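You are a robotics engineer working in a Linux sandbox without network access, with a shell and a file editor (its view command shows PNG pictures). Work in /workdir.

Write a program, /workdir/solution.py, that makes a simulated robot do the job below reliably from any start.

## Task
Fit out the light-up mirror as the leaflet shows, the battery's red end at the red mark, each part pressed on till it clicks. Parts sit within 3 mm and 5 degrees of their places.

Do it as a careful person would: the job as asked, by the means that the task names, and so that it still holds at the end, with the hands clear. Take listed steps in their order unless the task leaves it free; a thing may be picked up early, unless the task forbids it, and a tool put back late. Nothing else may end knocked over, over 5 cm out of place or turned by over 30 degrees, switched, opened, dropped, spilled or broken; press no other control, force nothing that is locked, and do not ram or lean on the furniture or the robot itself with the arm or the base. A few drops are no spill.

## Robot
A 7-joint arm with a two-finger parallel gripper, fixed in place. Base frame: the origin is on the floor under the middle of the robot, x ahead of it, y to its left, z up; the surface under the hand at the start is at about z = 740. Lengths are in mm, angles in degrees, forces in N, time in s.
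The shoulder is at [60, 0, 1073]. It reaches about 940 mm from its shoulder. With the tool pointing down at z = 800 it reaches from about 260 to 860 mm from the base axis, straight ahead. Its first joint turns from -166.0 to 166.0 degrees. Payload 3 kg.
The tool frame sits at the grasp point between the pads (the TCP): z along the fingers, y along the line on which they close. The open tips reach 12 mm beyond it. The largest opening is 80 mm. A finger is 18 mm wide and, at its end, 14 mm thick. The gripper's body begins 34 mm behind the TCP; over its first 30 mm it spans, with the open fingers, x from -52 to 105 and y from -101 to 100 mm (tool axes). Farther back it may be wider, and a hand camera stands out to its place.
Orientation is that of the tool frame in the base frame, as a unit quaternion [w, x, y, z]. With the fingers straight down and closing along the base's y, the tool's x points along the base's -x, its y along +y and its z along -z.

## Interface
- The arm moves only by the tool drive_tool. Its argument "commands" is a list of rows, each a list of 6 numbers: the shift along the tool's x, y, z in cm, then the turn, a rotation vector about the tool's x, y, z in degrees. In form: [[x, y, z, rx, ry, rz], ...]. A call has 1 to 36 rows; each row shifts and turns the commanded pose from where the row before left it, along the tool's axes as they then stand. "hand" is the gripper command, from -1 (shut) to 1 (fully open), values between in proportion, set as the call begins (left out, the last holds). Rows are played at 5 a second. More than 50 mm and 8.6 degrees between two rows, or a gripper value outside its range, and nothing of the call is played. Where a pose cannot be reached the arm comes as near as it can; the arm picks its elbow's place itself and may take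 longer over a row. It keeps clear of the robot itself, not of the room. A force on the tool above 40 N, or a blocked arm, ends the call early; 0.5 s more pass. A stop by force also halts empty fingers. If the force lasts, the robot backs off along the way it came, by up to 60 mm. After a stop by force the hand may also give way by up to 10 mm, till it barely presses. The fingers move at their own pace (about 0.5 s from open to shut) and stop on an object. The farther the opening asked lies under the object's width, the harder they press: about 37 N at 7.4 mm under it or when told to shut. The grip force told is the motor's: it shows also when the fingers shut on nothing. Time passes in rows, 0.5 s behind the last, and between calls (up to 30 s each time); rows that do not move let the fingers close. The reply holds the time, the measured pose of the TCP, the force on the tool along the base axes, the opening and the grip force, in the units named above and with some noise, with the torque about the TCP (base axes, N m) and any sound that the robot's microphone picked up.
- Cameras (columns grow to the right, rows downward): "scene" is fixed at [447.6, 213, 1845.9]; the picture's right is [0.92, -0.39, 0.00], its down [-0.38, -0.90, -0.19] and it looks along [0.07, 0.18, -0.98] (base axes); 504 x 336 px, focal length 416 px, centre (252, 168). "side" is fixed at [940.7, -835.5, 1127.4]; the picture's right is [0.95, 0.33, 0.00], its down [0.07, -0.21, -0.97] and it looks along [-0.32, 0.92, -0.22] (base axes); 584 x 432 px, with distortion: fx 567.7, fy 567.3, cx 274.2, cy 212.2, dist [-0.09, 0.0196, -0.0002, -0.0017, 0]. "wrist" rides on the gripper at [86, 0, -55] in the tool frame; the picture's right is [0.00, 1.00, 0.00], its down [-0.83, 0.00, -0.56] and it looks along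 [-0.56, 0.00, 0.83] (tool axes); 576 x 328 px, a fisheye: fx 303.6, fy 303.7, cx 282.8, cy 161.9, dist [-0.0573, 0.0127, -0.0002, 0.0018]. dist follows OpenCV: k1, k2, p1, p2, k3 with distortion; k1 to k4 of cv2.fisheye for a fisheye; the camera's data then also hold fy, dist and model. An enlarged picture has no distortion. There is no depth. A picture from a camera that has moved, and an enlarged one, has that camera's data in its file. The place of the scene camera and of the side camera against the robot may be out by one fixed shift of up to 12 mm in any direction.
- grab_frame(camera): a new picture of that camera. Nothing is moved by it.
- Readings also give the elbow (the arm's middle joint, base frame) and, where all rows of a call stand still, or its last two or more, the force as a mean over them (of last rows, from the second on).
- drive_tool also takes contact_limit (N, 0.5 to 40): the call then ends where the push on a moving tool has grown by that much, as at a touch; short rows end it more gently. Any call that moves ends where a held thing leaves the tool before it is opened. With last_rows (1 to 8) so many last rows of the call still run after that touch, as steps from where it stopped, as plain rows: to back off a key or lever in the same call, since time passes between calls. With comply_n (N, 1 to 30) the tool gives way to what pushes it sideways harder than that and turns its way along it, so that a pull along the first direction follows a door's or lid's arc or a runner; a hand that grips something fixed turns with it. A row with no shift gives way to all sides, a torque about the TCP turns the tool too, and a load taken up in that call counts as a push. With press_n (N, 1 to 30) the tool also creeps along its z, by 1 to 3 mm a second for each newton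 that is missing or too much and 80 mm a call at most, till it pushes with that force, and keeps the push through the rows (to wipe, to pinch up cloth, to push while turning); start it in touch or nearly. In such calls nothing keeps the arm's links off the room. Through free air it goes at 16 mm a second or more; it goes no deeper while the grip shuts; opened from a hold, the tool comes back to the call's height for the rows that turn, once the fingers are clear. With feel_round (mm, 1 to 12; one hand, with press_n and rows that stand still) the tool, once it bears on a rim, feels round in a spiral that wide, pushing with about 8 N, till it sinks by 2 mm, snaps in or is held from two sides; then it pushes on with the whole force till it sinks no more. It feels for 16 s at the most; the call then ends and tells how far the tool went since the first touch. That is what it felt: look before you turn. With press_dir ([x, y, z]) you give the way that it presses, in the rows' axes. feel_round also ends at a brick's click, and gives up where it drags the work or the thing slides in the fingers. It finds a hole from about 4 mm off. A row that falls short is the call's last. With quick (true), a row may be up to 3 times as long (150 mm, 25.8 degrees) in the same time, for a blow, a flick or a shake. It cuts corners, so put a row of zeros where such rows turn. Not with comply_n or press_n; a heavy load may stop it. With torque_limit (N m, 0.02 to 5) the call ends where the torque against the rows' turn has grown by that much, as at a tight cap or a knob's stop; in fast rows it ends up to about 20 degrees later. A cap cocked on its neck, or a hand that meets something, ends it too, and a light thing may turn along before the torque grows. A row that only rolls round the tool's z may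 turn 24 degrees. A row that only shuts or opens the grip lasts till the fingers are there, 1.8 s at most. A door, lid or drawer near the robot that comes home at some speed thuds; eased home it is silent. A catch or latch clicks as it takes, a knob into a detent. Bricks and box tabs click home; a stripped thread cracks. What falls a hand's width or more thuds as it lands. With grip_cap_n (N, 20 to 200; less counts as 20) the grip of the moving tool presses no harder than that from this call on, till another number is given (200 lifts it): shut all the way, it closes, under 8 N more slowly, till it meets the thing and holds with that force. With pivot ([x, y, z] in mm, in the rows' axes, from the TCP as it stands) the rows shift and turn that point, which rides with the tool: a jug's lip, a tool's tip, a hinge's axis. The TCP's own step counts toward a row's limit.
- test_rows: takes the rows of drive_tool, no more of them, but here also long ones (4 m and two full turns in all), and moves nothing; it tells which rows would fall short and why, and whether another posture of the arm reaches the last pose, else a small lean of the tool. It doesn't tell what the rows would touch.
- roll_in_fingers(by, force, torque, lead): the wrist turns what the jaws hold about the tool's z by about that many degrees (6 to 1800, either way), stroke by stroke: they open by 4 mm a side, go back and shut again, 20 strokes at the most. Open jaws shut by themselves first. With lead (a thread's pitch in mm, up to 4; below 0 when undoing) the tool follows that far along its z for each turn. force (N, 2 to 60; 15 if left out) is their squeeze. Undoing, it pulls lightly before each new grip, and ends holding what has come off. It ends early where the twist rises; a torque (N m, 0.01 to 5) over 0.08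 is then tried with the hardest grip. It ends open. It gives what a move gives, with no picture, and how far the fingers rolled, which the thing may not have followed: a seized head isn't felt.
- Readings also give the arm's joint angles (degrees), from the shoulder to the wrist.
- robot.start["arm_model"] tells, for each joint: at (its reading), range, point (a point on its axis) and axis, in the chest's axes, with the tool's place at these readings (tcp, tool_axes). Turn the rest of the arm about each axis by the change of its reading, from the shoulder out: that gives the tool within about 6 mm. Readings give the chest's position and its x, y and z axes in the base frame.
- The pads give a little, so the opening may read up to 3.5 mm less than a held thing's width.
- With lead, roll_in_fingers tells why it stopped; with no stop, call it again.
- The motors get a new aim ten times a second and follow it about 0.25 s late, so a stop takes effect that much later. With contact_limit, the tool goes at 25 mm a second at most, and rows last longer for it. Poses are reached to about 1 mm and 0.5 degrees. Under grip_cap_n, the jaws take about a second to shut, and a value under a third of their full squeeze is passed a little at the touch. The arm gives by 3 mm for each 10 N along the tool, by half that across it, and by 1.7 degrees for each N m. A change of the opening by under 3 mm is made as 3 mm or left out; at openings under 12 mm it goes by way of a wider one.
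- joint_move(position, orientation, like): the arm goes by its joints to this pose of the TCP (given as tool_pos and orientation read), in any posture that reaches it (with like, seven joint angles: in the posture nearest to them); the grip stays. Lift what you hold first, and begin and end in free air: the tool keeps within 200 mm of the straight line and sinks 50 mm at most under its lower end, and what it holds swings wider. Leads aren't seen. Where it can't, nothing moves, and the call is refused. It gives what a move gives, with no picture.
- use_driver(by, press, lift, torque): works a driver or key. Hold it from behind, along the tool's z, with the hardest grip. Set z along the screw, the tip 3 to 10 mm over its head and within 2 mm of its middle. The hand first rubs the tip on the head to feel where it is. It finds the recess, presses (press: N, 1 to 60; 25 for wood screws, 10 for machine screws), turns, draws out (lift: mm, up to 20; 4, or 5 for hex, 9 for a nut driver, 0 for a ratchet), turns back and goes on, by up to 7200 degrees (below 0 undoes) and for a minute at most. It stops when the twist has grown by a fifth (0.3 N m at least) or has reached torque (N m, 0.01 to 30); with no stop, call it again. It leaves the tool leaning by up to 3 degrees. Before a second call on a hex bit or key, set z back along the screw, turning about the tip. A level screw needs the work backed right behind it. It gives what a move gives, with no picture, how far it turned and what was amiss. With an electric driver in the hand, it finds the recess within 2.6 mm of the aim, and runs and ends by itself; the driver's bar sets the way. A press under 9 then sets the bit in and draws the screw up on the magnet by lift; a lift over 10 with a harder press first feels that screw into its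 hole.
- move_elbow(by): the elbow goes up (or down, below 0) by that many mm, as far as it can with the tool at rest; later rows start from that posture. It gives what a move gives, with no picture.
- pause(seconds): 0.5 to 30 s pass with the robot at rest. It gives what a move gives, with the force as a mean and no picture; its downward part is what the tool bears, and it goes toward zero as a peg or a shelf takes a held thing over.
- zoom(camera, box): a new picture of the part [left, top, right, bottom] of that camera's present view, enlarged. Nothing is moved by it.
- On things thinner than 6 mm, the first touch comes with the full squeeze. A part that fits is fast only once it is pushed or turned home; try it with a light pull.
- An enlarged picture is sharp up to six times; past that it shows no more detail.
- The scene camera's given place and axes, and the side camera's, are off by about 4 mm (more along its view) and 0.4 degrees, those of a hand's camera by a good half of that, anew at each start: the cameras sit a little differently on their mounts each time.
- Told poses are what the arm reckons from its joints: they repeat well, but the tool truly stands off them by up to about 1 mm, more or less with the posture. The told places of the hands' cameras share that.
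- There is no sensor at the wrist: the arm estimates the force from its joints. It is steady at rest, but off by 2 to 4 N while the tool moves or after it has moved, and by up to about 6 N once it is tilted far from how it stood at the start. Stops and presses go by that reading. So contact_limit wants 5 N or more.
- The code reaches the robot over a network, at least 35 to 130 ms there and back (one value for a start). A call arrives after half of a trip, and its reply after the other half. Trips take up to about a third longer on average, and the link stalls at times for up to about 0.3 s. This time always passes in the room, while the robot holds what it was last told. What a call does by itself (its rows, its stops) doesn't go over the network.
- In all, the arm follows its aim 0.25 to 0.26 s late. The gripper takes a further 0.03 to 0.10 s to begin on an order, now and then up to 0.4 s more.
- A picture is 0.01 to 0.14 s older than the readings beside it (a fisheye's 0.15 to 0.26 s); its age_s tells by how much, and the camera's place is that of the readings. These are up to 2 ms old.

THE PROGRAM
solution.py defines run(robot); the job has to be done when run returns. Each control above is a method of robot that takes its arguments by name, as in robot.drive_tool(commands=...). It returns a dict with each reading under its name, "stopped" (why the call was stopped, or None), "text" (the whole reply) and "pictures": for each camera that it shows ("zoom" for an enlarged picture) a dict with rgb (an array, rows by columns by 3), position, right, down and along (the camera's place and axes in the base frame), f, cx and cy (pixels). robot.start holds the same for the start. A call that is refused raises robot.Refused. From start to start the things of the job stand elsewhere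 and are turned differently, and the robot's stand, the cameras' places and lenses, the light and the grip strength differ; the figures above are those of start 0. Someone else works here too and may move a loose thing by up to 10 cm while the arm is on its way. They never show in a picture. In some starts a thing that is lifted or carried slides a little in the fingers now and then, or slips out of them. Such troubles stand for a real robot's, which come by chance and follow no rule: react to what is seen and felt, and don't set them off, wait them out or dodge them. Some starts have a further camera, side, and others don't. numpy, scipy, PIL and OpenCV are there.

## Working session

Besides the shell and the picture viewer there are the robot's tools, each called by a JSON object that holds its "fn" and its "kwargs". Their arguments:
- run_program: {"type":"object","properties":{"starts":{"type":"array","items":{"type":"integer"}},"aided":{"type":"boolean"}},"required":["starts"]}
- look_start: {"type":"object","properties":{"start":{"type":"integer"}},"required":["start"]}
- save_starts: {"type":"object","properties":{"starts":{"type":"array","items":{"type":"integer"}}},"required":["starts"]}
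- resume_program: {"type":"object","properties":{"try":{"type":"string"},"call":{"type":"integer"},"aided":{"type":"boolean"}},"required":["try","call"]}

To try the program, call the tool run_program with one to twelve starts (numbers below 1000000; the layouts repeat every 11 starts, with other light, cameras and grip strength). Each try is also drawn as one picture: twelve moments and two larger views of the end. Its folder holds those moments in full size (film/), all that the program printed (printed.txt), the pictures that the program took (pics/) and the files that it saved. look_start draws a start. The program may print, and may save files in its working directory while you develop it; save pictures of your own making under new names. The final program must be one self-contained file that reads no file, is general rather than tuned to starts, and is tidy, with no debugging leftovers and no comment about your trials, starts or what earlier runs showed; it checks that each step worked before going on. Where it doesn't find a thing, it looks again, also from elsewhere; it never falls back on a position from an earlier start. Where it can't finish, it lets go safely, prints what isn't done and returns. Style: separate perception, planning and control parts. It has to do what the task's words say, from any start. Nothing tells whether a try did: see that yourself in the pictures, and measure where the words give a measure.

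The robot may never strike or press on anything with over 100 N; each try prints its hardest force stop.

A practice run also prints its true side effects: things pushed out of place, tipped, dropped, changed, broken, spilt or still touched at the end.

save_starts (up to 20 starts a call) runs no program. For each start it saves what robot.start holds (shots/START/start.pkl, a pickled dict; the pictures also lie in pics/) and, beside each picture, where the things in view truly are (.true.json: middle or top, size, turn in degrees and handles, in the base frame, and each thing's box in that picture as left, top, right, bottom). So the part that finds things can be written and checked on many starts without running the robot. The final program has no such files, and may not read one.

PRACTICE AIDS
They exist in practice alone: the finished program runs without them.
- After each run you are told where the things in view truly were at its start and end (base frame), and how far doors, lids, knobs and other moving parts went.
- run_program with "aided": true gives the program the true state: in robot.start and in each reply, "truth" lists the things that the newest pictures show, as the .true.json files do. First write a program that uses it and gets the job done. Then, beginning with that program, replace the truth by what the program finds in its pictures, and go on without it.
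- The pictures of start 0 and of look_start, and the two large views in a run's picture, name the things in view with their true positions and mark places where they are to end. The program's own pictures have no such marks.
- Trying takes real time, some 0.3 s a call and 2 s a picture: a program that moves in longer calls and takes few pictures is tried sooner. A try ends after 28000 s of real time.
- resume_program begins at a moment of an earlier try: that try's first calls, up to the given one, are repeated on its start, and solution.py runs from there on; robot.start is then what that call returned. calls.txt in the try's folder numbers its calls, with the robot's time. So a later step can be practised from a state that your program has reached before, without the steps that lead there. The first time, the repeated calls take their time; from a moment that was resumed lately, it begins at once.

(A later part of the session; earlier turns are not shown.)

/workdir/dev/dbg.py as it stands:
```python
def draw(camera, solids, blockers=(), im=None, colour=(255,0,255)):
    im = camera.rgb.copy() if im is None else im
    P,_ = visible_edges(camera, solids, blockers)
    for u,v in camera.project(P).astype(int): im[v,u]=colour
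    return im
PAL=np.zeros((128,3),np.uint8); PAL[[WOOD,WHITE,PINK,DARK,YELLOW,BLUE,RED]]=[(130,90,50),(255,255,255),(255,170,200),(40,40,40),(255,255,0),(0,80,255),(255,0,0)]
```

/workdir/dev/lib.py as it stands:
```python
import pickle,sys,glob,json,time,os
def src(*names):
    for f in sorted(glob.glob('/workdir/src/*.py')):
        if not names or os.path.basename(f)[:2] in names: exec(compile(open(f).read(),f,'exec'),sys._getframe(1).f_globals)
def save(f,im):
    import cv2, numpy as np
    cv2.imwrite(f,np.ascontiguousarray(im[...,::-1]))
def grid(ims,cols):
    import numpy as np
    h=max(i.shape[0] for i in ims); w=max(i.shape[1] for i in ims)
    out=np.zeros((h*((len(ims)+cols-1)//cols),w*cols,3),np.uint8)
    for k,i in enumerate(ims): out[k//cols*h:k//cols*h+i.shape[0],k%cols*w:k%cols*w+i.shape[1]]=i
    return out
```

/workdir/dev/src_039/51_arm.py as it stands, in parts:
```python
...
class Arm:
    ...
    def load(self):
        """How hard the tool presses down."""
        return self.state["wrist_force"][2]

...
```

```bash
cd /workdir && cat src/20_models.py src/51_arm.py
```

```text
# ======================================================================================
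# Models of the things and of the hand
# ======================================================================================

TABLE_TOP = 740.0
REACH = 1020.0   # from the base's axis; no part lies farther out
TALL = 330.0     # nothing on the table is taller

# Colour classes, as bits, so that a surface can allow several.
WOOD, WHITE, PINK, DARK, YELLOW, BLUE, RED = (1 << bit for bit in range(7))
GLARE, ANY = WHITE | YELLOW, 127


class Lathe:
    """A solid of revolution about z, from smooth runs of (radius, height) with their colours."""

    def __init__(self, *runs):
        profile, normals, paints = [], [], []
        for run, paint in runs:
            run = np.array(run, float)
            length = np.r_[0, np.cumsum(np.linalg.norm(np.diff(run, axis=0), axis=1))]
            at = spaced(0, length[-1], 1.2)
            profile.append(np.stack([np.interp(at, length, column) for column in run.T], 1))
            normals.append(unit(np.gradient(profile[-1], axis=0))[:, ::-1] * [1, -1])
            paints += [paint] * len(at)
        self.creases = np.cumsum([len(run) for run in profile])[:-1] - 1
        profile, normals = np.vstack(profile), np.vstack(normals)
        self.radial = heading(np.linspace(0, 360, 73))
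        self.mesh = profile[:, None, :1] * self.radial + profile[:, None, 1:] * Z
        self.mesh_normals = normals[:, None, :1] * self.radial + normals[:, None, 1:] * Z
        self.points, self.normals = self.mesh.reshape(-1, 3), self.mesh_normals.reshape(-1, 3)
        self.paints = np.repeat(paints, 73)
        self.areas = np.repeat(profile[:, 0], 73) * 0.1
        self.hull = self.points[ConvexHull(self.points).vertices]
        self.low = profile[:, 1].min() - 1
        corners = np.vstack([profile, profile[::-1] * [-1, 1]]) + [30, -self.low]
        section = cv2.fillPoly(np.zeros((600, 600), np.uint8), [np.rint(corners * 10).astype(np.int32)], 1)
        self.section = cv2.erode(section, np.ones((5, 5)))[:, 300:] > 0

    def contains(self, points):
        row = np.clip((points[..., 2] - self.low) * 10, 0, 599).astype(int)
        column = np.clip(np.hypot(points[..., 0], points[..., 1]) * 10, 0, 299).astype(int)
        return self.section[row, column]

    def edges(self, eye):
        """Points on the outline and the creases seen from the eye, and their tangents."""
        facing = ((eye - self.mesh) * self.mesh_normals).sum(-1)
        smooth = np.setdiff1d(np.arange(len(facing) - 1), self.creases)
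        points, tangents = [], []
        for a, b in ((np.s_[:, :-1], np.s_[:, 1:]), (smooth, smooth + 1)):
            flips = facing[a] * facing[b] < 0
            w = (facing[a][flips] / (facing[a][flips] - facing[b][flips]))[:, None]
            points.append(self.mesh[a][flips] * (1 - w) + self.mesh[b][flips] * w)
            normals = self.mesh_normals[a][flips] * (1 - w) + self.mesh_normals[b][flips] * w
            tangents.append(np.cross(normals, eye - points[-1]))
        for i in self.creases:
            seen = (np.maximum(facing[i], facing[i + 1]) > 0)[:-1:2]
            points.append(self.mesh[i, :-1:2][seen])
            tangents.append(np.cross(Z, self.radial[:-1:2][seen]))
        points, tangents = np.vstack(points), unit(np.vstack(tangents))
        sight = points[:, None] + unit(eye - points)[:, None] * np.arange(0.6, 45, 1.2)[:, None]
        seen = ~self.contains(sight).any(1)
        return points[seen], tangents[seen]


class Block:
    """A box between two corners; with no height it is a rectangle drawn on a surface."""

    def __init__(self, low, high, paint=lambda points: ANY, step=1.5):
        bounds = np.array([low, high], float).T
        self.hull = lattice(*bounds)
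        ticks = [spaced(*pair, step) for pair in bounds]
        points, normals, lines = [], [], []
        for i, j, k in ((0, 1, 2), (1, 2, 0), (2, 0, 1)):
            for side in (0, 1):
                points.append(lattice(*[[bounds[n, side]] if n == i else ticks[n] for n in range(3)]))
                normals += [np.eye(3)[i] * (2 * side - 1)] * len(points[-1])
                for other in (0, 1) if low[2] < high[2] else (1,) if j == 2 else (0, 1):
                    if low[2] == high[2] and i == 2 and side == 0:
                        continue
                    for along in ticks[k][1:-1]:
                        point = np.empty(3)
                        point[[i, j, k]] = bounds[i, side], bounds[j, other], along
                        lines.append([point, np.eye(3)[k], normals[-1], np.eye(3)[j] * (2 * other - 1)])
        self.points, self.normals, self.lines = np.vstack(points), np.array(normals), np.array(lines)
        self.paints = np.broadcast_to(paint(self.points), len(self.points))
        self.areas = np.full(len(self.points), step ** 2)

    def edges(self, eye):
        points, tangents = self.lines[:, 0], self.lines[:, 1]
        seen = (np.einsum("ik,ijk->ij", eye - points, self.lines[:, 2:]) > 0).any(1)
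        return points[seen], tangents[seen]


def arc(radius, centre, first, last):
    return (np.array(centre) + radius * heading(np.linspace(first, last, 40))[:, :2]).tolist()


def faceted(profile, paint):
    """Runs for a Lathe with a crease at every corner of the profile."""
    return [(pair, paint) for pair in zip(profile, profile[1:])]


def slab(length, width, height, paint=lambda points: ANY, step=1.5):
    return Block((-length / 2, -width / 2, 0), (length / 2, width / 2, height), paint, step)


def resting(shape, *turns):
    """The pose of a shape that is turned and then stands on z = 0, its middle over the origin."""
    T = np.linalg.multi_dot([np.eye(4), np.eye(4), *turns])
    middle = apply(T, (shape.hull.min(0) + shape.hull.max(0)) / 2)
    return shift(-middle[0], -middle[1], -apply(T, shape.hull)[:, 2].min()) @ T


@dataclass(eq=False)
class Kind:
    """A sort of thing. Its z points up once it is fitted."""
    name: str
    shape: object
    colour: int               # its main colour class
    breadth: tuple            # least and greatest radius of that colour's patch, seen from above
    rests: list               # ways it lies on a level surface, the most usual ones first
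    usual: int = 2            # how many of these a view from afar has to tell apart
    grip: float = 0.0         # height on its z at which the pads take it
    seats: list = field(default_factory=list)   # its places, in the frame's axes
    spins: tuple = tuple(range(0, 360, 15))     # turns about its z that leave it the same
    entry: float = 0.0        # how far over its place it first meets the frame
    head: object = None       # what shows of it once it is fitted, if not all of it
    telltale: tuple = None    # if its top (1) or underside (-1) alone has marks: which, and how far out in x and y

    def __post_init__(self):
        self.head = self.head or self.shape
        self.rests = [resting(self.shape, *turns) for turns in self.rests]
        self.size = np.ptp(self.shape.hull, axis=0)
        self.middle = self.shape.hull.min(0) + self.size / 2
        self.round = isinstance(self.shape, Lathe)
        widest = self.shape.hull[np.abs(self.shape.hull[:, 1]) > 0.49 * self.size[1], 2]
        self.waist = (widest.min() + widest.max()) / 2


UPRIGHT, INVERTED, LYING = [], [turn(X, 180)], [turn(Y, 90)]
ON_A_SIDE = [[turn(X, 90)], [turn(X, -90)]]
SOCKETS = [(-116, 100), (-39, 100), (39, 100), (116, 100), (-116, 27), (116, 27), (-116, -46), (116, -46)]
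BAY, ON_PIN, DIM_PIN, RED_MARK = (0, -100), (-105, -100), (105, -100), (42, -100)
DECK = 26.0   # height of the frame's top
METAL = ANY & ~YELLOW

LAMP_PIN = faceted([(0, -10), (3.35, -10), (4.35, -9), (4.35, 0)], METAL)
LAMP_HEAD = [*faceted([(4.35, 0), (8, 0), (8, 5.1)], WHITE | PINK | DARK),
             ([(7.9, 5.1), *arc(3.4, (4.5, 14.8), 0, 90), (0, 18.2)], YELLOW)]
LAMP = Kind(
    "lamp", Lathe(*LAMP_PIN, *LAMP_HEAD), YELLOW, (4, 11.5), [LYING, INVERTED], grip=14.5,
    seats=[(*at, DECK + 12) for at in SOCKETS], entry=10, head=Lathe(*LAMP_HEAD))
GLOBE = Kind(
    "globe",
    Lathe(*faceted([(11.9, -16), (11.9, -25), (12.9, -26), (15.3, -26)], WHITE | DARK | PINK),
          ([(15.3, -26), *arc(19.5, (0, 0), -38.3, 90)], WHITE)),
    WHITE, (10, 24), [[turn(Y, tilt)] for tilt in (85.3, 0, 157, 125)], usual=4, grip=0,
    seats=[(*at, DECK + 26) for at in SOCKETS], entry=30)
GLOBE.rests = [raised(rest, -1.0 * (rest[2, 2] < 0.9)) for rest in GLOBE.rests]   # it lies on a facet
BATTERY = Kind(
    "battery", slab(53.5, 27.6, 22, lambda points: np.where(points[:, 0] > 16.7, RED, BLUE | DARK | WHITE)),
    BLUE, (6, 22), [UPRIGHT, *ON_A_SIDE, INVERTED], grip=22, seats=[(*BAY, DECK - 9)], spins=(0,), entry=9,
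    head=Block((-26.75, -13.8, 9), (26.75, 13.8, 22)), telltale=(1, 13, 9))
COVER = Kind(
    "cover", slab(61, 35, 17.7, lambda points: DARK | WHITE),
    DARK, (8, 26), [UPRIGHT, *ON_A_SIDE, INVERTED], grip=16, seats=[(*BAY, DECK)], spins=(0, 180), entry=14,
    telltale=(-1, 25, 12))
BUTTON = Kind(
    "button", Lathe(*faceted([(0, 0), (9, 0), (9, 13), (8, 14), (0, 14)], DARK)),
    DARK, (5, 13), [UPRIGHT, LYING, INVERTED], grip=14, seats=[(*ON_PIN, DECK)], entry=10, telltale=(-1, 4.5, 4.5))
KNOB = Kind(
    "knob", Lathe(*faceted([(0, 0), (11.85, 0), (11.85, 14.8), (10.7, 16), (0, 16)], YELLOW)),
    YELLOW, (7, 17), [UPRIGHT, LYING, INVERTED], grip=16, seats=[(*DIM_PIN, DECK)], entry=12, telltale=(-1, 5.5, 5.5))
PARTS = [LAMP, GLOBE, BATTERY, COVER, BUTTON, KNOB]


def frame_paint(points):
    to_socket = np.linalg.norm(points[:, None, :2] - np.array(SOCKETS), axis=-1).min(1)
    inner = (np.abs(points[:, :2] - [0, -20]) < [135, 105]).all(1)
    return np.where(inner | (to_socket < 25), ANY, WHITE | PINK)


FRAME = Kind("frame", slab(296, 266, DECK, frame_paint, 2.5), ANY & ~WOOD, (90, 170), [UPRIGHT],
             spins=(0, 90, 180, 270))
RACK = Kind("rack", slab(172, 88, 15, lambda points: DARK, 2.5), DARK, (30, 55), [UPRIGHT], spins=(0, 180))
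LEAFLET = Kind("leaflet", slab(420, 297, 0, lambda points: ANY & ~WOOD, 2.5), ANY & ~WOOD, (55, 220),
               [[turn(X, 60)]], spins=(0,))

SOCKET = Lathe(*faceted([(11.5, 0), (11.5, 11), (10.5, 12), (5.75, 12), (4.75, 11), (4.75, 0)], YELLOW))
FITTINGS = [(SOCKET, shift(*at, DECK)) for at in SOCKETS] + [
    (Lathe(*faceted([(3, 0), (3, height - 1), (2, height), (0, height)], METAL)), shift(*at, DECK))
    for at, height in ((ON_PIN, 10), (DIM_PIN, 12))]
MARKINGS = [(slab(176, 138, 0), shift(0, 3, DECK + 0.4)), (slab(170, 132, 0), shift(0, 3, DECK + 1.2)),
            (slab(55.2, 29.5, 0), shift(*BAY, DECK - 0.4)), (slab(9.6, 17.6, 0), shift(*RED_MARK, DECK))]


@dataclass(eq=False)
class Thing:
    kind: Kind
    pose: np.ndarray

    @property
    def middle(self):
        return apply(self.pose, self.kind.middle)

    @property
    def solid(self):
        return self.kind.shape, self.pose

    @property
    def hull(self):
        return apply(self.pose, self.kind.shape.hull)

    @property
    def rest(self):
        """Which of its kind's ways of lying it is in."""
        axes = slice(2, 3) if self.kind.round else slice(0, 3)
        return int(np.argmin([np.linalg.norm((rest - self.pose)[2, axes]) for rest in self.kind.rests]))

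    @property
    def floor(self):
        """The height of the surface that it lies on."""
        return self.pose[2, 3] - self.kind.rests[self.rest][2, 3]

    @property
    def stands_round(self):
        return self.kind.round and abs(self.pose[2, 2]) > 0.97

    def settled(self, floor):
        """The thing as it comes to rest on a level floor."""
        lying = self.kind.rests[self.rest]
        rolls = self.kind.round and not self.stands_round
        ahead = self.pose[:3, 2] if rolls else (self.pose @ inverse(lying))[:3, 0]
        return Thing(self.kind, flat(*self.middle[:2], floor, bearing(ahead)) @ lying)


def overlap(part, other):
    return np.linalg.norm(part.middle - other.middle) < 0.42 * (part.kind.size.min() + other.kind.size.min())


@dataclass
class Layout:
    """What is known of the table and the things on it."""
    table: np.ndarray
    frame: Thing = None
    rack: Thing = None
    leaflet: Thing = None
    clutter: np.ndarray = field(default_factory=lambda: np.empty((0, 3)))
    loose: list = field(default_factory=list)
    fitted: list = field(default_factory=list)   # (kind, seat) of each part that has clicked home

    def empty_seats(self, kind):
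        return [seat for seat in kind.seats if (kind, seat) not in self.fitted]

    def lying(self, kind):
        return [part for part in self.loose if part.kind is kind]

    def forget(self, parts):
        """Drops the loose parts that were thought to lie where these do."""
        self.loose = [other for other in self.loose if not any(overlap(part, other) for part in parts)]

    def seated(self, kind, seat):
        return Thing(kind, self.frame.pose @ shift(*seat))

    def on_frame(self):
        """The fitted parts that show, as solids in the frame's axes."""
        return list({seat[:2]: (kind.head, shift(*seat)) for kind, seat in self.fitted}.values())

    def inset(self, points):
        """How far points lie inside the table's edge."""
        sides = ConvexHull(self.table[:, :2]).equations
        return -(points[..., :2] @ sides[:, :2].T + sides[:, 2]).max(-1)


PAD_CENTRE = 3.0   # along the tool's z
FINGER = Block((-9, 0, -34), (9, 14, 12), step=3.5).points
GRIPPER_BODY = np.vstack([
    Block((-20, -101, -50), (20, 101, -34), step=9).points,
    Block((-31, -101, -107), (31, 101, -50), step=14).points,
    Block((-52, -30, -84), (-20, 30, -46), step=8).points,
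    Block((20, -15, -100), (100, 15, -72), step=10).points,
    apply(shift(86, 0, -57.6) @ turn(Y, -34), Block((-13, -13, -24), (13, 13, 0), step=6.5).points),
    Block((-44, -40, -160), (44, 40, -107), step=14).points,
    Block((-88, -25, -140), (88, 25, -112), step=12).points])


def fingers(gap):
    """Points on each of the two fingers, in the tool's axes."""
    x, y, z = FINGER.T
    return [np.c_[x, side * (gap / 2 + y * np.interp(z, [-24, 12], [26 / 14, 1])), z] for side in (-1, 1)]


def hand(gap):
    return np.vstack([*fingers(gap), GRIPPER_BODY])


# ======================================================================================
# Control
# ======================================================================================


class Setback(Exception):
    """A step did not work; the job takes stock and tries again."""


class Refuted(Setback):
    """A part that was sighted is not there, or can't be taken."""


class DeadEnd(Exception):
    """The job can't be finished."""


SETBACKS = (Setback, ValueError, QhullError, cv2.error)   # the others come of pictures that make no sense
STILL = [0.0] * 6


def rows_along(poses, pace):
    """Even rows for drive_tool through the poses, each at most pace mm long."""
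    poses = np.asarray(poses)
    rotations, places = Rotation.from_matrix(poses[:, :3, :3]), poses[:, :3, 3]
    turns = np.degrees((rotations[:-1].inv() * rotations[1:]).magnitude())
    effort = np.r_[0, np.cumsum(np.maximum(np.linalg.norm(np.diff(places, axis=0), axis=1) / pace, turns / 8) + 1e-6)]
    at = spaced(0, effort[-1], 1)
    rotations, places = Slerp(effort, rotations)(at), np.stack([np.interp(at, effort, line) for line in places.T], 1)
    back = rotations[:-1].inv()
    return np.c_[back.apply(np.diff(places, axis=0)) / 10, (back * rotations[1:]).as_rotvec(degrees=True)].tolist()


class Arm:
    """Moves the tool and the fingers, always from where they were last measured."""

    def __init__(self, robot):
        self.robot, self.state = robot, robot.start
        self.clicks = 0

    @property
    def tool(self):
        w, x, y, z = self.state["orientation"]
        return pose(Rotation.from_quat([x, y, z, w]).as_matrix(), self.state["tool_pos"])

    @property
    def posture(self):
        return np.radians(self.state["joint angles"])

    @property
    def twisted(self):
        """Whether the upper arm has turned back to front."""
        return abs(self.state["joint angles"][2]) > 100

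    @property
    def gap(self):
        return self.state["finger_gap"]

    @property
    def holding(self):
        return self.state["grip_force"] > 3 and self.gap > 3

    @property
    def load(self):
        """How hard the tool presses down."""
        return self.state["wrist_force"][2]

    def command(self, control, **arguments):
        """Calls one of the robot's controls; False if it was cut short."""
        try:
            self.state = control(**arguments)
        except self.robot.Refused as refusal:
            raise Setback(f"a move was refused: {refusal}") from None
        self.clicks += "snap" in str(self.state.get("heard"))
        return not self.state["stopped"]

    def drive(self, rows, **options):
        return all(self.command(self.robot.drive_tool, commands=rows[first:first + 36], **options)
                   for first in range(0, len(rows), 36))

    def raise_elbow(self, height):
        with suppress(Setback):
            self.command(self.robot.move_elbow, by=float(height))

    def take_posture(self, tool, posture):
        x, y, z, w = Rotation.from_matrix(tool[:3, :3]).as_quat().tolist()
        self.command(self.robot.joint_move, position=tool[:3, 3].tolist(), orientation=[w, x, y, z],
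                     like=np.degrees(posture).tolist())

    def travel(self, *legs, pace):
        """Along each leg's poses, with a halt between legs so that no corner is cut."""
        legs = [rows_along(leg, pace) for leg in legs]
        rows = [row for leg in legs if np.abs(leg).sum() > 0.02 for row in leg + [STILL]]
        if not self.drive(rows + [STILL] * 2):
            raise Setback(f"a move ended early: {self.state['stopped']}")

    def settle(self, goal):
        """A short straight move, repeated until the tool stands at the goal."""
        for _ in range(3):
            if np.linalg.norm(self.tool[:3, 3] - goal[:3, 3]) > 0.4 or angle_between(self.tool, goal) > 0.4:
                self.travel([self.tool, goal], pace=15)

    def rise(self, height):
        return self.drive(rows_along([self.tool, raised(self.tool, height)], 15))

    def lower(self, goal, limit, pace):
        """Towards the goal until the push has grown by the limit; returns the height left."""
        self.drive(rows_along([self.tool, goal], pace), contact_limit=limit)
        return self.tool[2, 3] - goal[2, 3]

    def push(self, limit, pace):
        """Straight down until the push reaches the limit, far enough for the arm's give to build it up."""
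        self.lower(raised(self.tool, -7 - 0.35 * limit), max(7.0, limit - max(0.0, self.load - 3)), pace)

    def rub(self, limit):
        """Down in small circles, so that a part caught on the rim of its seat slips in."""
        f = np.linspace(0, 1, 33)[:, None]
        steps = 1.5 * np.minimum(1, 8 * np.minimum(f, 1 - f)) * heading(810 * f[:, 0]) - (4 * f ** 0.5 + f) * Z
        self.drive(rows_along([shift(*step) @ self.tool for step in steps], 1), contact_limit=limit)

    def set_gap(self, gap):
        self.drive([STILL] * 3, hand=float(np.clip(gap / 40 - 1, -1, 1)))

    def closed_on(self, grasp):
        return grasp.width - 4 < self.gap < grasp.span + 1.5


class Eyes:
    """Takes pictures and puts right the errors in the cameras' told places."""

    def __init__(self, robot, arm):
        self.robot, self.arm = robot, arm
        self.scene, self.lens = (Camera(robot.start["pictures"][name]) for name in ("scene", "wrist"))
        self.mount = inverse(arm.tool) @ self.lens.pose
        self.scene_error = self.wrist_error = np.eye(4)

    def zoom(self, name, corner, size):
        box = [float(edge) for edge in (*corner, *(corner + size))]
        return Camera(self.robot.zoom(camera=name, box=box)["pictures"]["zoom"])

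    def overview(self):
        """The scene camera's whole view, and the same three times as large."""
        whole = Camera(self.robot.grab_frame(camera="scene")["pictures"]["scene"])
        size = np.floor(whole.size / 2.9)
        tiles = [self.zoom("scene", step * (whole.size - size), size) for step in lattice(*[[0, 0.5, 1]] * 2)]
        large = stitch(whole, tiles, 3)
        whole.pose = large.pose = self.scene_error @ whole.pose
        return whole, large

    def close_up(self, target, field):
        """A picture by the hand's camera that spans about so many mm at the target."""
        tool, lens = self.arm.tool, self.lens
        lens.pose = tool @ self.mount
        side = int(min(field * lens.focal[0] / np.linalg.norm(target - lens.eye), lens.size.min()))
        camera = self.zoom("wrist", np.clip(lens.project(target) - side / 2, 0, lens.size - side), side)
        camera.pose = tool @ self.wrist_error @ inverse(tool) @ camera.pose
        return camera

    def finger_blockers(self):
        return [apply(self.arm.tool, finger) for finger in fingers(self.arm.gap)]
```

```bash
cd /workdir && ls runs/039_start502/pics | head -30; cat dev/logs.py; cat dev/hooks.py; awk '$2>860 && $2<1160' runs/039_start502/calls.txt | grep -v drive_tool | tr '\n' ';'
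```

```text
000_scene.json
000_scene.png
000_side.json
000_side.png
000_wrist.json
000_wrist.png
003_scene.json
003_scene.png
004_zoom.json
004_zoom.png
005_zoom.json
005_zoom.png
006_zoom.json
006_zoom.png
007_zoom.json
007_zoom.png
008_zoom.json
008_zoom.png
009_zoom.json
009_zoom.png
010_zoom.json
010_zoom.png
011_zoom.json
011_zoom.png
012_zoom.json
012_zoom.png
016_zoom.json
016_zoom.png
019_zoom.json
019_zoom.png
from lib import *; src('10','20','31','32','33','34','41','42'); exec(open('/workdir/dev/dbg.py').read())
K={k.name:k for k in [*PARTS,FRAME,RACK,LEAFLET]}
def load(run): return pickle.load(open(glob.glob(f'/workdir/runs/{run}*')[0]+'/log.pkl' if not os.path.isdir(f'/workdir/runs/{run}') else f'/workdir/runs/{run}/log.pkl','rb'))
def cam(e):
    T=e['pose']; return Camera(dict(rgb=np.ascontiguousarray(cv2.imdecode(e['jpg'],1)[...,::-1]),right=T[:3,0],down=T[:3,1],along=T[:3,2],position=T[:3,3],f=e['focal'][0],fy=e['focal'][1],cx=e['centre'][0],cy=e['centre'][1]))
def layout(e):
    L=Layout(e.get('table'),Thing(FRAME,e['frame']),fitted=[(K[k],s) for k,s in e['fitted']])
    for k,T in e.get('things',[]):
        t=Thing(K[k],T)
        if t.kind is RACK: L.rack=t
        elif t.kind is LEAFLET: L.leaflet=t
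        elif t.kind is not FRAME: L.loose.append(t)
    return L
def fb(e): return [apply(e['tool'],f) for f in fingers(e['gap'])]
def picture(e,i=''):
    c=cam(e); im=c.rgb.copy(); G=(0,255,0)
    if e['tag']=='survey':
        L=layout(e)
        for k,T in e['things']: draw(c,solids_of(Thing(K[k],T),L.on_frame()),im=im,colour=G)
    elif e['tag']=='frame': draw(c,solids_of(Thing(FRAME,e['found']),layout(e).on_frame()),e['blockers'],im,G)
    elif e['tag']=='marks': draw(c,solids_of(Thing(FRAME,e['frame'])),e['blockers'],im,G)
    elif 'found' in e: draw(c,[(K[e['kind']].shape,e['found'])],fb(e),im,G)
    cv2.putText(im,f"{i} {e['tag']} {e.get('q',0):.2f}",(5,20),0,.7,(255,0,255),2)
    return im
def kinematics():
    return Kinematics(pickle.load(open('/workdir/shots/0/start.pkl','rb')))
if __name__=='__main__':
    g=load(sys.argv[1]); ims=[picture(g[int(i)],i) for i in sys.argv[2:]]
    save('/workdir/m1.png',grid(ims,min(3,len(ims))))


# ---- development hooks ----
import pickle, time, traceback
_LOG, _J = [], {}
def _t(): return _J['job'].arm.state.get('time_s')
def _r(v, n=1): return np.round(np.asarray(v, float), n).tolist()
def _keep(tag, camera, **kw):
    job = _J['job']
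    _LOG.append(dict(tag=tag, t=_t(), jpg=cv2.imencode('.jpg', camera.rgb[..., ::-1], [cv2.IMWRITE_JPEG_QUALITY, 96])[1], pose=camera.pose.copy(), focal=camera.focal, centre=camera.centre,
                     tool=job.arm.tool, q_arm=job.arm.posture, gap=job.arm.gap, frame=None if job.layout.frame is None else job.layout.frame.pose.copy(), fitted=[(k.name, s) for k, s in job.layout.fitted], **kw))
    return len(_LOG) - 1
def _wrap(name, after):
    f = globals()[name]
    def g(*a, **k):
        r = f(*a, **k); after(r, *a, **k); return r
    globals()[name] = g
def _delta(A, B, axes, at):
    D = A @ inverse(B)
    return _r((apply(D, at) - at) @ axes), _r(Rotation.from_matrix(D[:3, :3]).as_rotvec(degrees=True) @ axes)
_wrap('examine', lambda r, c, p, b, *a: print('  #%d examine' % _keep('examine', c, kind=p.kind.name, prior=p.pose, found=r[0].pose, q=r[1]), p.kind.name, r[0].rest, _r(r[0].middle[:2]), 'moved', _r(r[0].middle - p.middle), round(angle_between(p.pose, r[0].pose)), 'q%.2f' % r[1]))
def _lvl(): return flat(0, 0, 0, yaw_of(_J['job'].arm.tool))[:3, :3]
_wrap('track_frame', lambda r, c, l, n, b, *a: print('  #%d frame' % _keep('frame', c, near=n, blockers=b, found=r[0], q=r[1]), *_delta(r[0], l.frame.pose, _lvl(), n), 'q%.2f' % r[1]))
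_wrap('track_held', lambda r, c, p, tool, gap, *a: print('  #%d held' % _keep('held', c, kind=p.kind.name, prior=p.pose, found=r[0], q=r[1]), *_delta(r[0], p.pose, _lvl(), p.middle), 'q%.2f' % r[1]))
_wrap('seat_offset', lambda r, c, p, b: print('  #%d sits' % _keep('sits', c, kind=p.kind.name, prior=p.pose, found=shift(*r[0]) @ p.pose, q=r[1]), _r(r[0] @ _lvl()), 'q%.2f' % r[1]))
_wrap('frame_marks', lambda r, c, f, b: print('  #%d marks' % _keep('marks', c, blockers=b), r is not None))
_wrap('solve_mounting', lambda r, *a: print('  mount', _r(r[0][:3, 3], 2), _r(Rotation.from_matrix(r[0][:3, :3]).as_rotvec(degrees=True), 2), 'frame', _r(r[1].middle), round(yaw_of(r[1].pose), 2), 'misfit %.2f' % r[2]))
_wrap('solve_scene', lambda r, c, f, g: print('  scene', *_delta(r, np.eye(4), np.eye(3), f.middle)))
_wrap('read_layout', lambda r, v, l, *a: print('  #%d survey' % _keep('survey', v.camera, table=l.table, things=[(t.kind.name, t.pose) for t in (l.frame, l.leaflet, l.rack, *l.loose) if t]), r, [sum(p.kind is k for p in l.loose) for k in PARTS], 'odd', [(p.kind.name, p.rest) for p in l.loose if p.rest], _r(l.frame.middle) if l.frame else None))
def _method(cls, name, before=None, after=None):
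    f = getattr(cls, name)
    def g(self, *a, **k):
        if before: before(self, *a, **k)
        r = f(self, *a, **k)
        if after: after(self, r, *a, **k)
        return r
    setattr(cls, name, g)
def _drove(self, r, rows, **o):
    s = self.state; goal = _J.get('goal')
    if s['stopped'] or s.get('heard') or 'feel_round' in o or (goal is not None and 'contact_limit' in o):
        where = _r((self.tool[:3, 3] - goal[:3, 3]) @ _lvl()) if goal is not None else s['tool_pos']
        stop = s['stopped'] or ''
        print('    ', {k: round(v, 1) for k, v in o.items()}, where, 'F', s['wrist_force'], 'gap', s['finger_gap'], s.get('heard') or '', 'stop' if 'contact_limit' in o and 'force' in stop and 'passed its limit' not in stop else stop[:200])
_method(Arm, 'drive', after=_drove)
_method(Job, '__init__', before=lambda self, robot: _J.update(job=self))
_method(Job, 'pick', before=lambda self, m: (_J.update(goal=None), print('t%.0f pick' % _t(), m.part.kind.name, _r(m.part.middle[:2], 0), 'pitch %.0f gap %.0f cost %.1f ->' % (pitch_of(m.pick), m.gap, m.cost), m.seat or _r(m.put[:2, 3], 0))), after=lambda self, r, m: print('   gap', self.arm.gap, self.arm.state['grip_force']))
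_method(Job, 'line_up', before=lambda self, m: _J.update(goal=None), after=lambda self, r, m: _J.update(goal=r))
_method(Job, 'let_go', before=lambda self: _J.update(goal=None))
_method(Job, 'fit', after=lambda self, r, m: _J.update(goal=None))
_method(Job, 'poke', before=lambda self, *a: print('  POKE'))
def _routed(self, r, *a):
    if r is None:
        print('  NOROUTE', len(_LOG), _r(np.degrees(a[1]), 0), _r(a[0][:3, 3], 0), _r(a[2][:3, 3], 0))
        L = self.layout
        _LOG.append(dict(tag='noroute', args=a, table=L.table, frame=L.frame.pose, clutter=L.clutter, tool=a[0], fitted=[(k.name, s) for k, s in L.fitted], things=[(t.kind.name, t.pose) for t in (L.frame, L.leaflet, L.rack, *L.loose) if t]))
_method(Planner, 'route', after=_routed)
_run = run
def run(robot):
    t0 = time.time(); c0 = time.process_time()
    try:
        _run(robot)
    except Exception:
        traceback.print_exc(); print(traceback.format_exc())
    finally:
        pickle.dump(_LOG, open('log.pkl', 'wb'))
        print(' ' * 2500 + '\nEND fitted', len(_J['job'].layout.fitted), 'sim %.0f real %.0f cpu %.0f' % (_t(), time.time() - t0, time.process_time() - c0))
_method(Arm, 'raise_elbow', before=lambda self, h: _J.update(e0=(self.state['elbow'][2], self.tool, self.state['joint angles'])), after=lambda self, r, h: print('  ELBOW', round(h), 'rose', round(self.state['elbow'][2] - _J['e0'][0]), 'tool', _r(self.tool[:3, 3] - _J['e0'][1][:3, 3]), _r(_J['e0'][2], 0), _r(self.state['joint angles'], 0), self.state['stopped'] or ''))
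_method(Arm, 'rub', before=lambda self, *a: print('  RUB'))
_wrap('marking', lambda r, c, p: print('     marking %.3f facing %.2f' % (r, facing(c, p))) if p.rest or (r > MARKED) != (p.kind is BATTERY) else None)
_method(Arm, 'take_posture', before=lambda self, T, q: print('  UNTWIST', _t(), self.state['joint angles'], self.state['tool_pos'], '->', _r(np.degrees(q), 0)), after=lambda self, r, T, q: print('     ', _t(), self.state['joint angles'], self.state['tool_pos'], self.state['stopped']))
_method(Planner, 'lookouts', before=lambda self: print('  SWEEP', _t()))
394 860.5 s zoom;395 861.0 s zoom;407 887.3 s zoom;421 923.0 s zoom;429 940.4 s zoom;430 940.7 s zoom;442 966.5 s zoom;444 973.3 s grab_frame;445 973.4 s zoom;446 973.5 s zoom;447 973.6 s zoom;448 973.7 s zoom;449 973.8 s zoom;450 973.9 s zoom;451 974.0 s zoom;452 974.0 s zoom;453 974.1 s zoom;456 988.0 s zoom;470 1020.1 s zoom;477 1035.6 s zoom;478 1035.9 s zoom;487 1062.9 s zoom;501 1092.8 s zoom;510 1111.4 s zoom;511 1111.7 s zoom;519 1136.1 s grab_frame;520 1136.2 s zoom;521 1136.3 s zoom;522 1136.4 s zoom;523 1136.5 s zoom;524 1136.6 s zoom;525 1136.7 s zoom;526 1136.8 s zoom;527 1136.9 s zoom;528 1137.0 s zoom;530 1148.9 s grab_frame;531 1149.0 s zoom;532 1149.1 s zoom;533 1149.2 s zoom;534 1149.2 s zoom;535 1149.3 s zoom;536 1149.4 s zoom;537 1149.5 s zoom;538 1149.6 s zoom;539 1149.7 s zoom;
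```

```bash
cd /workdir && cat > dev/pics.py <<'E'
import sys,cv2,json,glob,numpy as np
run=sys.argv[1]; ims=[]
for n in sys.argv[2:]:
    f=sorted(glob.glob(f'/workdir/runs/{run}/pics/{int(n):03d}_*.png'))[0]
    im=cv2.imread(f); j=json.load(open(f[:-3]+'json'))
    s=500/max(im.shape[:2]); im=cv2.resize(im,None,fx=s,fy=s,interpolation=cv2.INTER_AREA)
    c=np.zeros((500,500,3),np.uint8); c[:im.shape[0],:im.shape[1]]=im
    cv2.putText(c,f"{n} {np.round(j['position']).astype(int).tolist()}",(5,20),0,.6,(255,0,255),2); ims.append(c)
w=min(4,len(ims))
while len(ims)%w: ims.append(ims[0]*0)
cv2.imwrite('/workdir/m1.png',np.vstack([np.hstack(ims[i:i+w]) for i in range(0,len(ims),w)]))
E
python dev/pics.py 039_start502 387 407 421 442 444 456 470 487 501 519 2>&1 || ls runs/039_start502/pics | sed -n 200,330p | grep png | tr '\n' ' '
```

```text
Traceback (most recent call last):
  File "/workdir/dev/pics.py", line 4, in <module>
    f=sorted(glob.glob(f'/workdir/runs/{run}/pics/{int(n):03d}_*.png'))[0]
      ~~~~~~~~~~~~~~~~~~~~~~~~~~~~~~~~~~~~~~~~~~~~~~~~~~~~~~~~~~~~~~~~~^^^
IndexError: list index out of range
1141_zoom.png 1142_zoom.png 1143_zoom.png 1144_zoom.png 1145_zoom.png 1146_zoom.png 1147_zoom.png 1148_zoom.png 1149_zoom.png 1151_scene.png 1152_zoom.png 1153_zoom.png 1154_zoom.png 1155_zoom.png 1156_zoom.png 1157_zoom.png 1158_zoom.png 1159_zoom.png 1160_zoom.png 1162_scene.png 1163_zoom.png 1164_zoom.png 1165_zoom.png 1166_zoom.png 1167_zoom.png 1168_zoom.png 1169_zoom.png 116_zoom.png 1170_zoom.png 1171_zoom.png 1174_zoom.png 1177_zoom.png 1180_zoom.png 1183_zoom.png 1186_zoom.png 1189_zoom.png 1192_zoom.png 1195_zoom.png 1198_zoom.png 1201_zoom.png 1204_zoom.png 1207_zoom.png 1210_zoom.png 1213_zoom.png 1216_zoom.png 1219_zoom.png 1223_zoom.png 1224_zoom.png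 126_zoom.png 127_zoom.png 141_zoom.png 154_zoom.png 166_zoom.png 167_zoom.png 181_zoom.png 193_zoom.png 194_zoom.png 207_zoom.png 223_zoom.png 229_zoom.png 230_zoom.png 243_zoom.png 258_zoom.png 265_zoom.png 266_zoom.png 282_zoom.png 
```

```bash
cd /workdir && ls runs/039_start502/pics | grep png | sort -n | awk -F_ '$1>400 && $1<620' | tr '\n' ' '
```

```text
404_zoom.png 405_zoom.png 418_zoom.png 433_zoom.png 442_zoom.png 443_zoom.png 456_zoom.png 470_zoom.png 479_zoom.png 480_zoom.png 492_zoom.png 494_scene.png 495_zoom.png 496_zoom.png 497_zoom.png 498_zoom.png 499_zoom.png 500_zoom.png 501_zoom.png 502_zoom.png 503_zoom.png 506_zoom.png 520_zoom.png 528_zoom.png 529_zoom.png 538_zoom.png 553_zoom.png 562_zoom.png 563_zoom.png 571_scene.png 572_zoom.png 573_zoom.png 574_zoom.png 575_zoom.png 576_zoom.png 577_zoom.png 578_zoom.png 579_zoom.png 580_zoom.png 582_scene.png 583_zoom.png 584_zoom.png 585_zoom.png 586_zoom.png 587_zoom.png 588_zoom.png 589_zoom.png 590_zoom.png 591_zoom.png 594_zoom.png 597_zoom.png 600_zoom.png 603_zoom.png 607_zoom.png 610_zoom.png 613_zoom.png 616_zoom.png 619_zoom.png 
```

```bash
cd /workdir && python dev/pics.py 039_start502 418 433 456 470 492 494 506 520 538 553 571 582
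```

```text
(no output)
```

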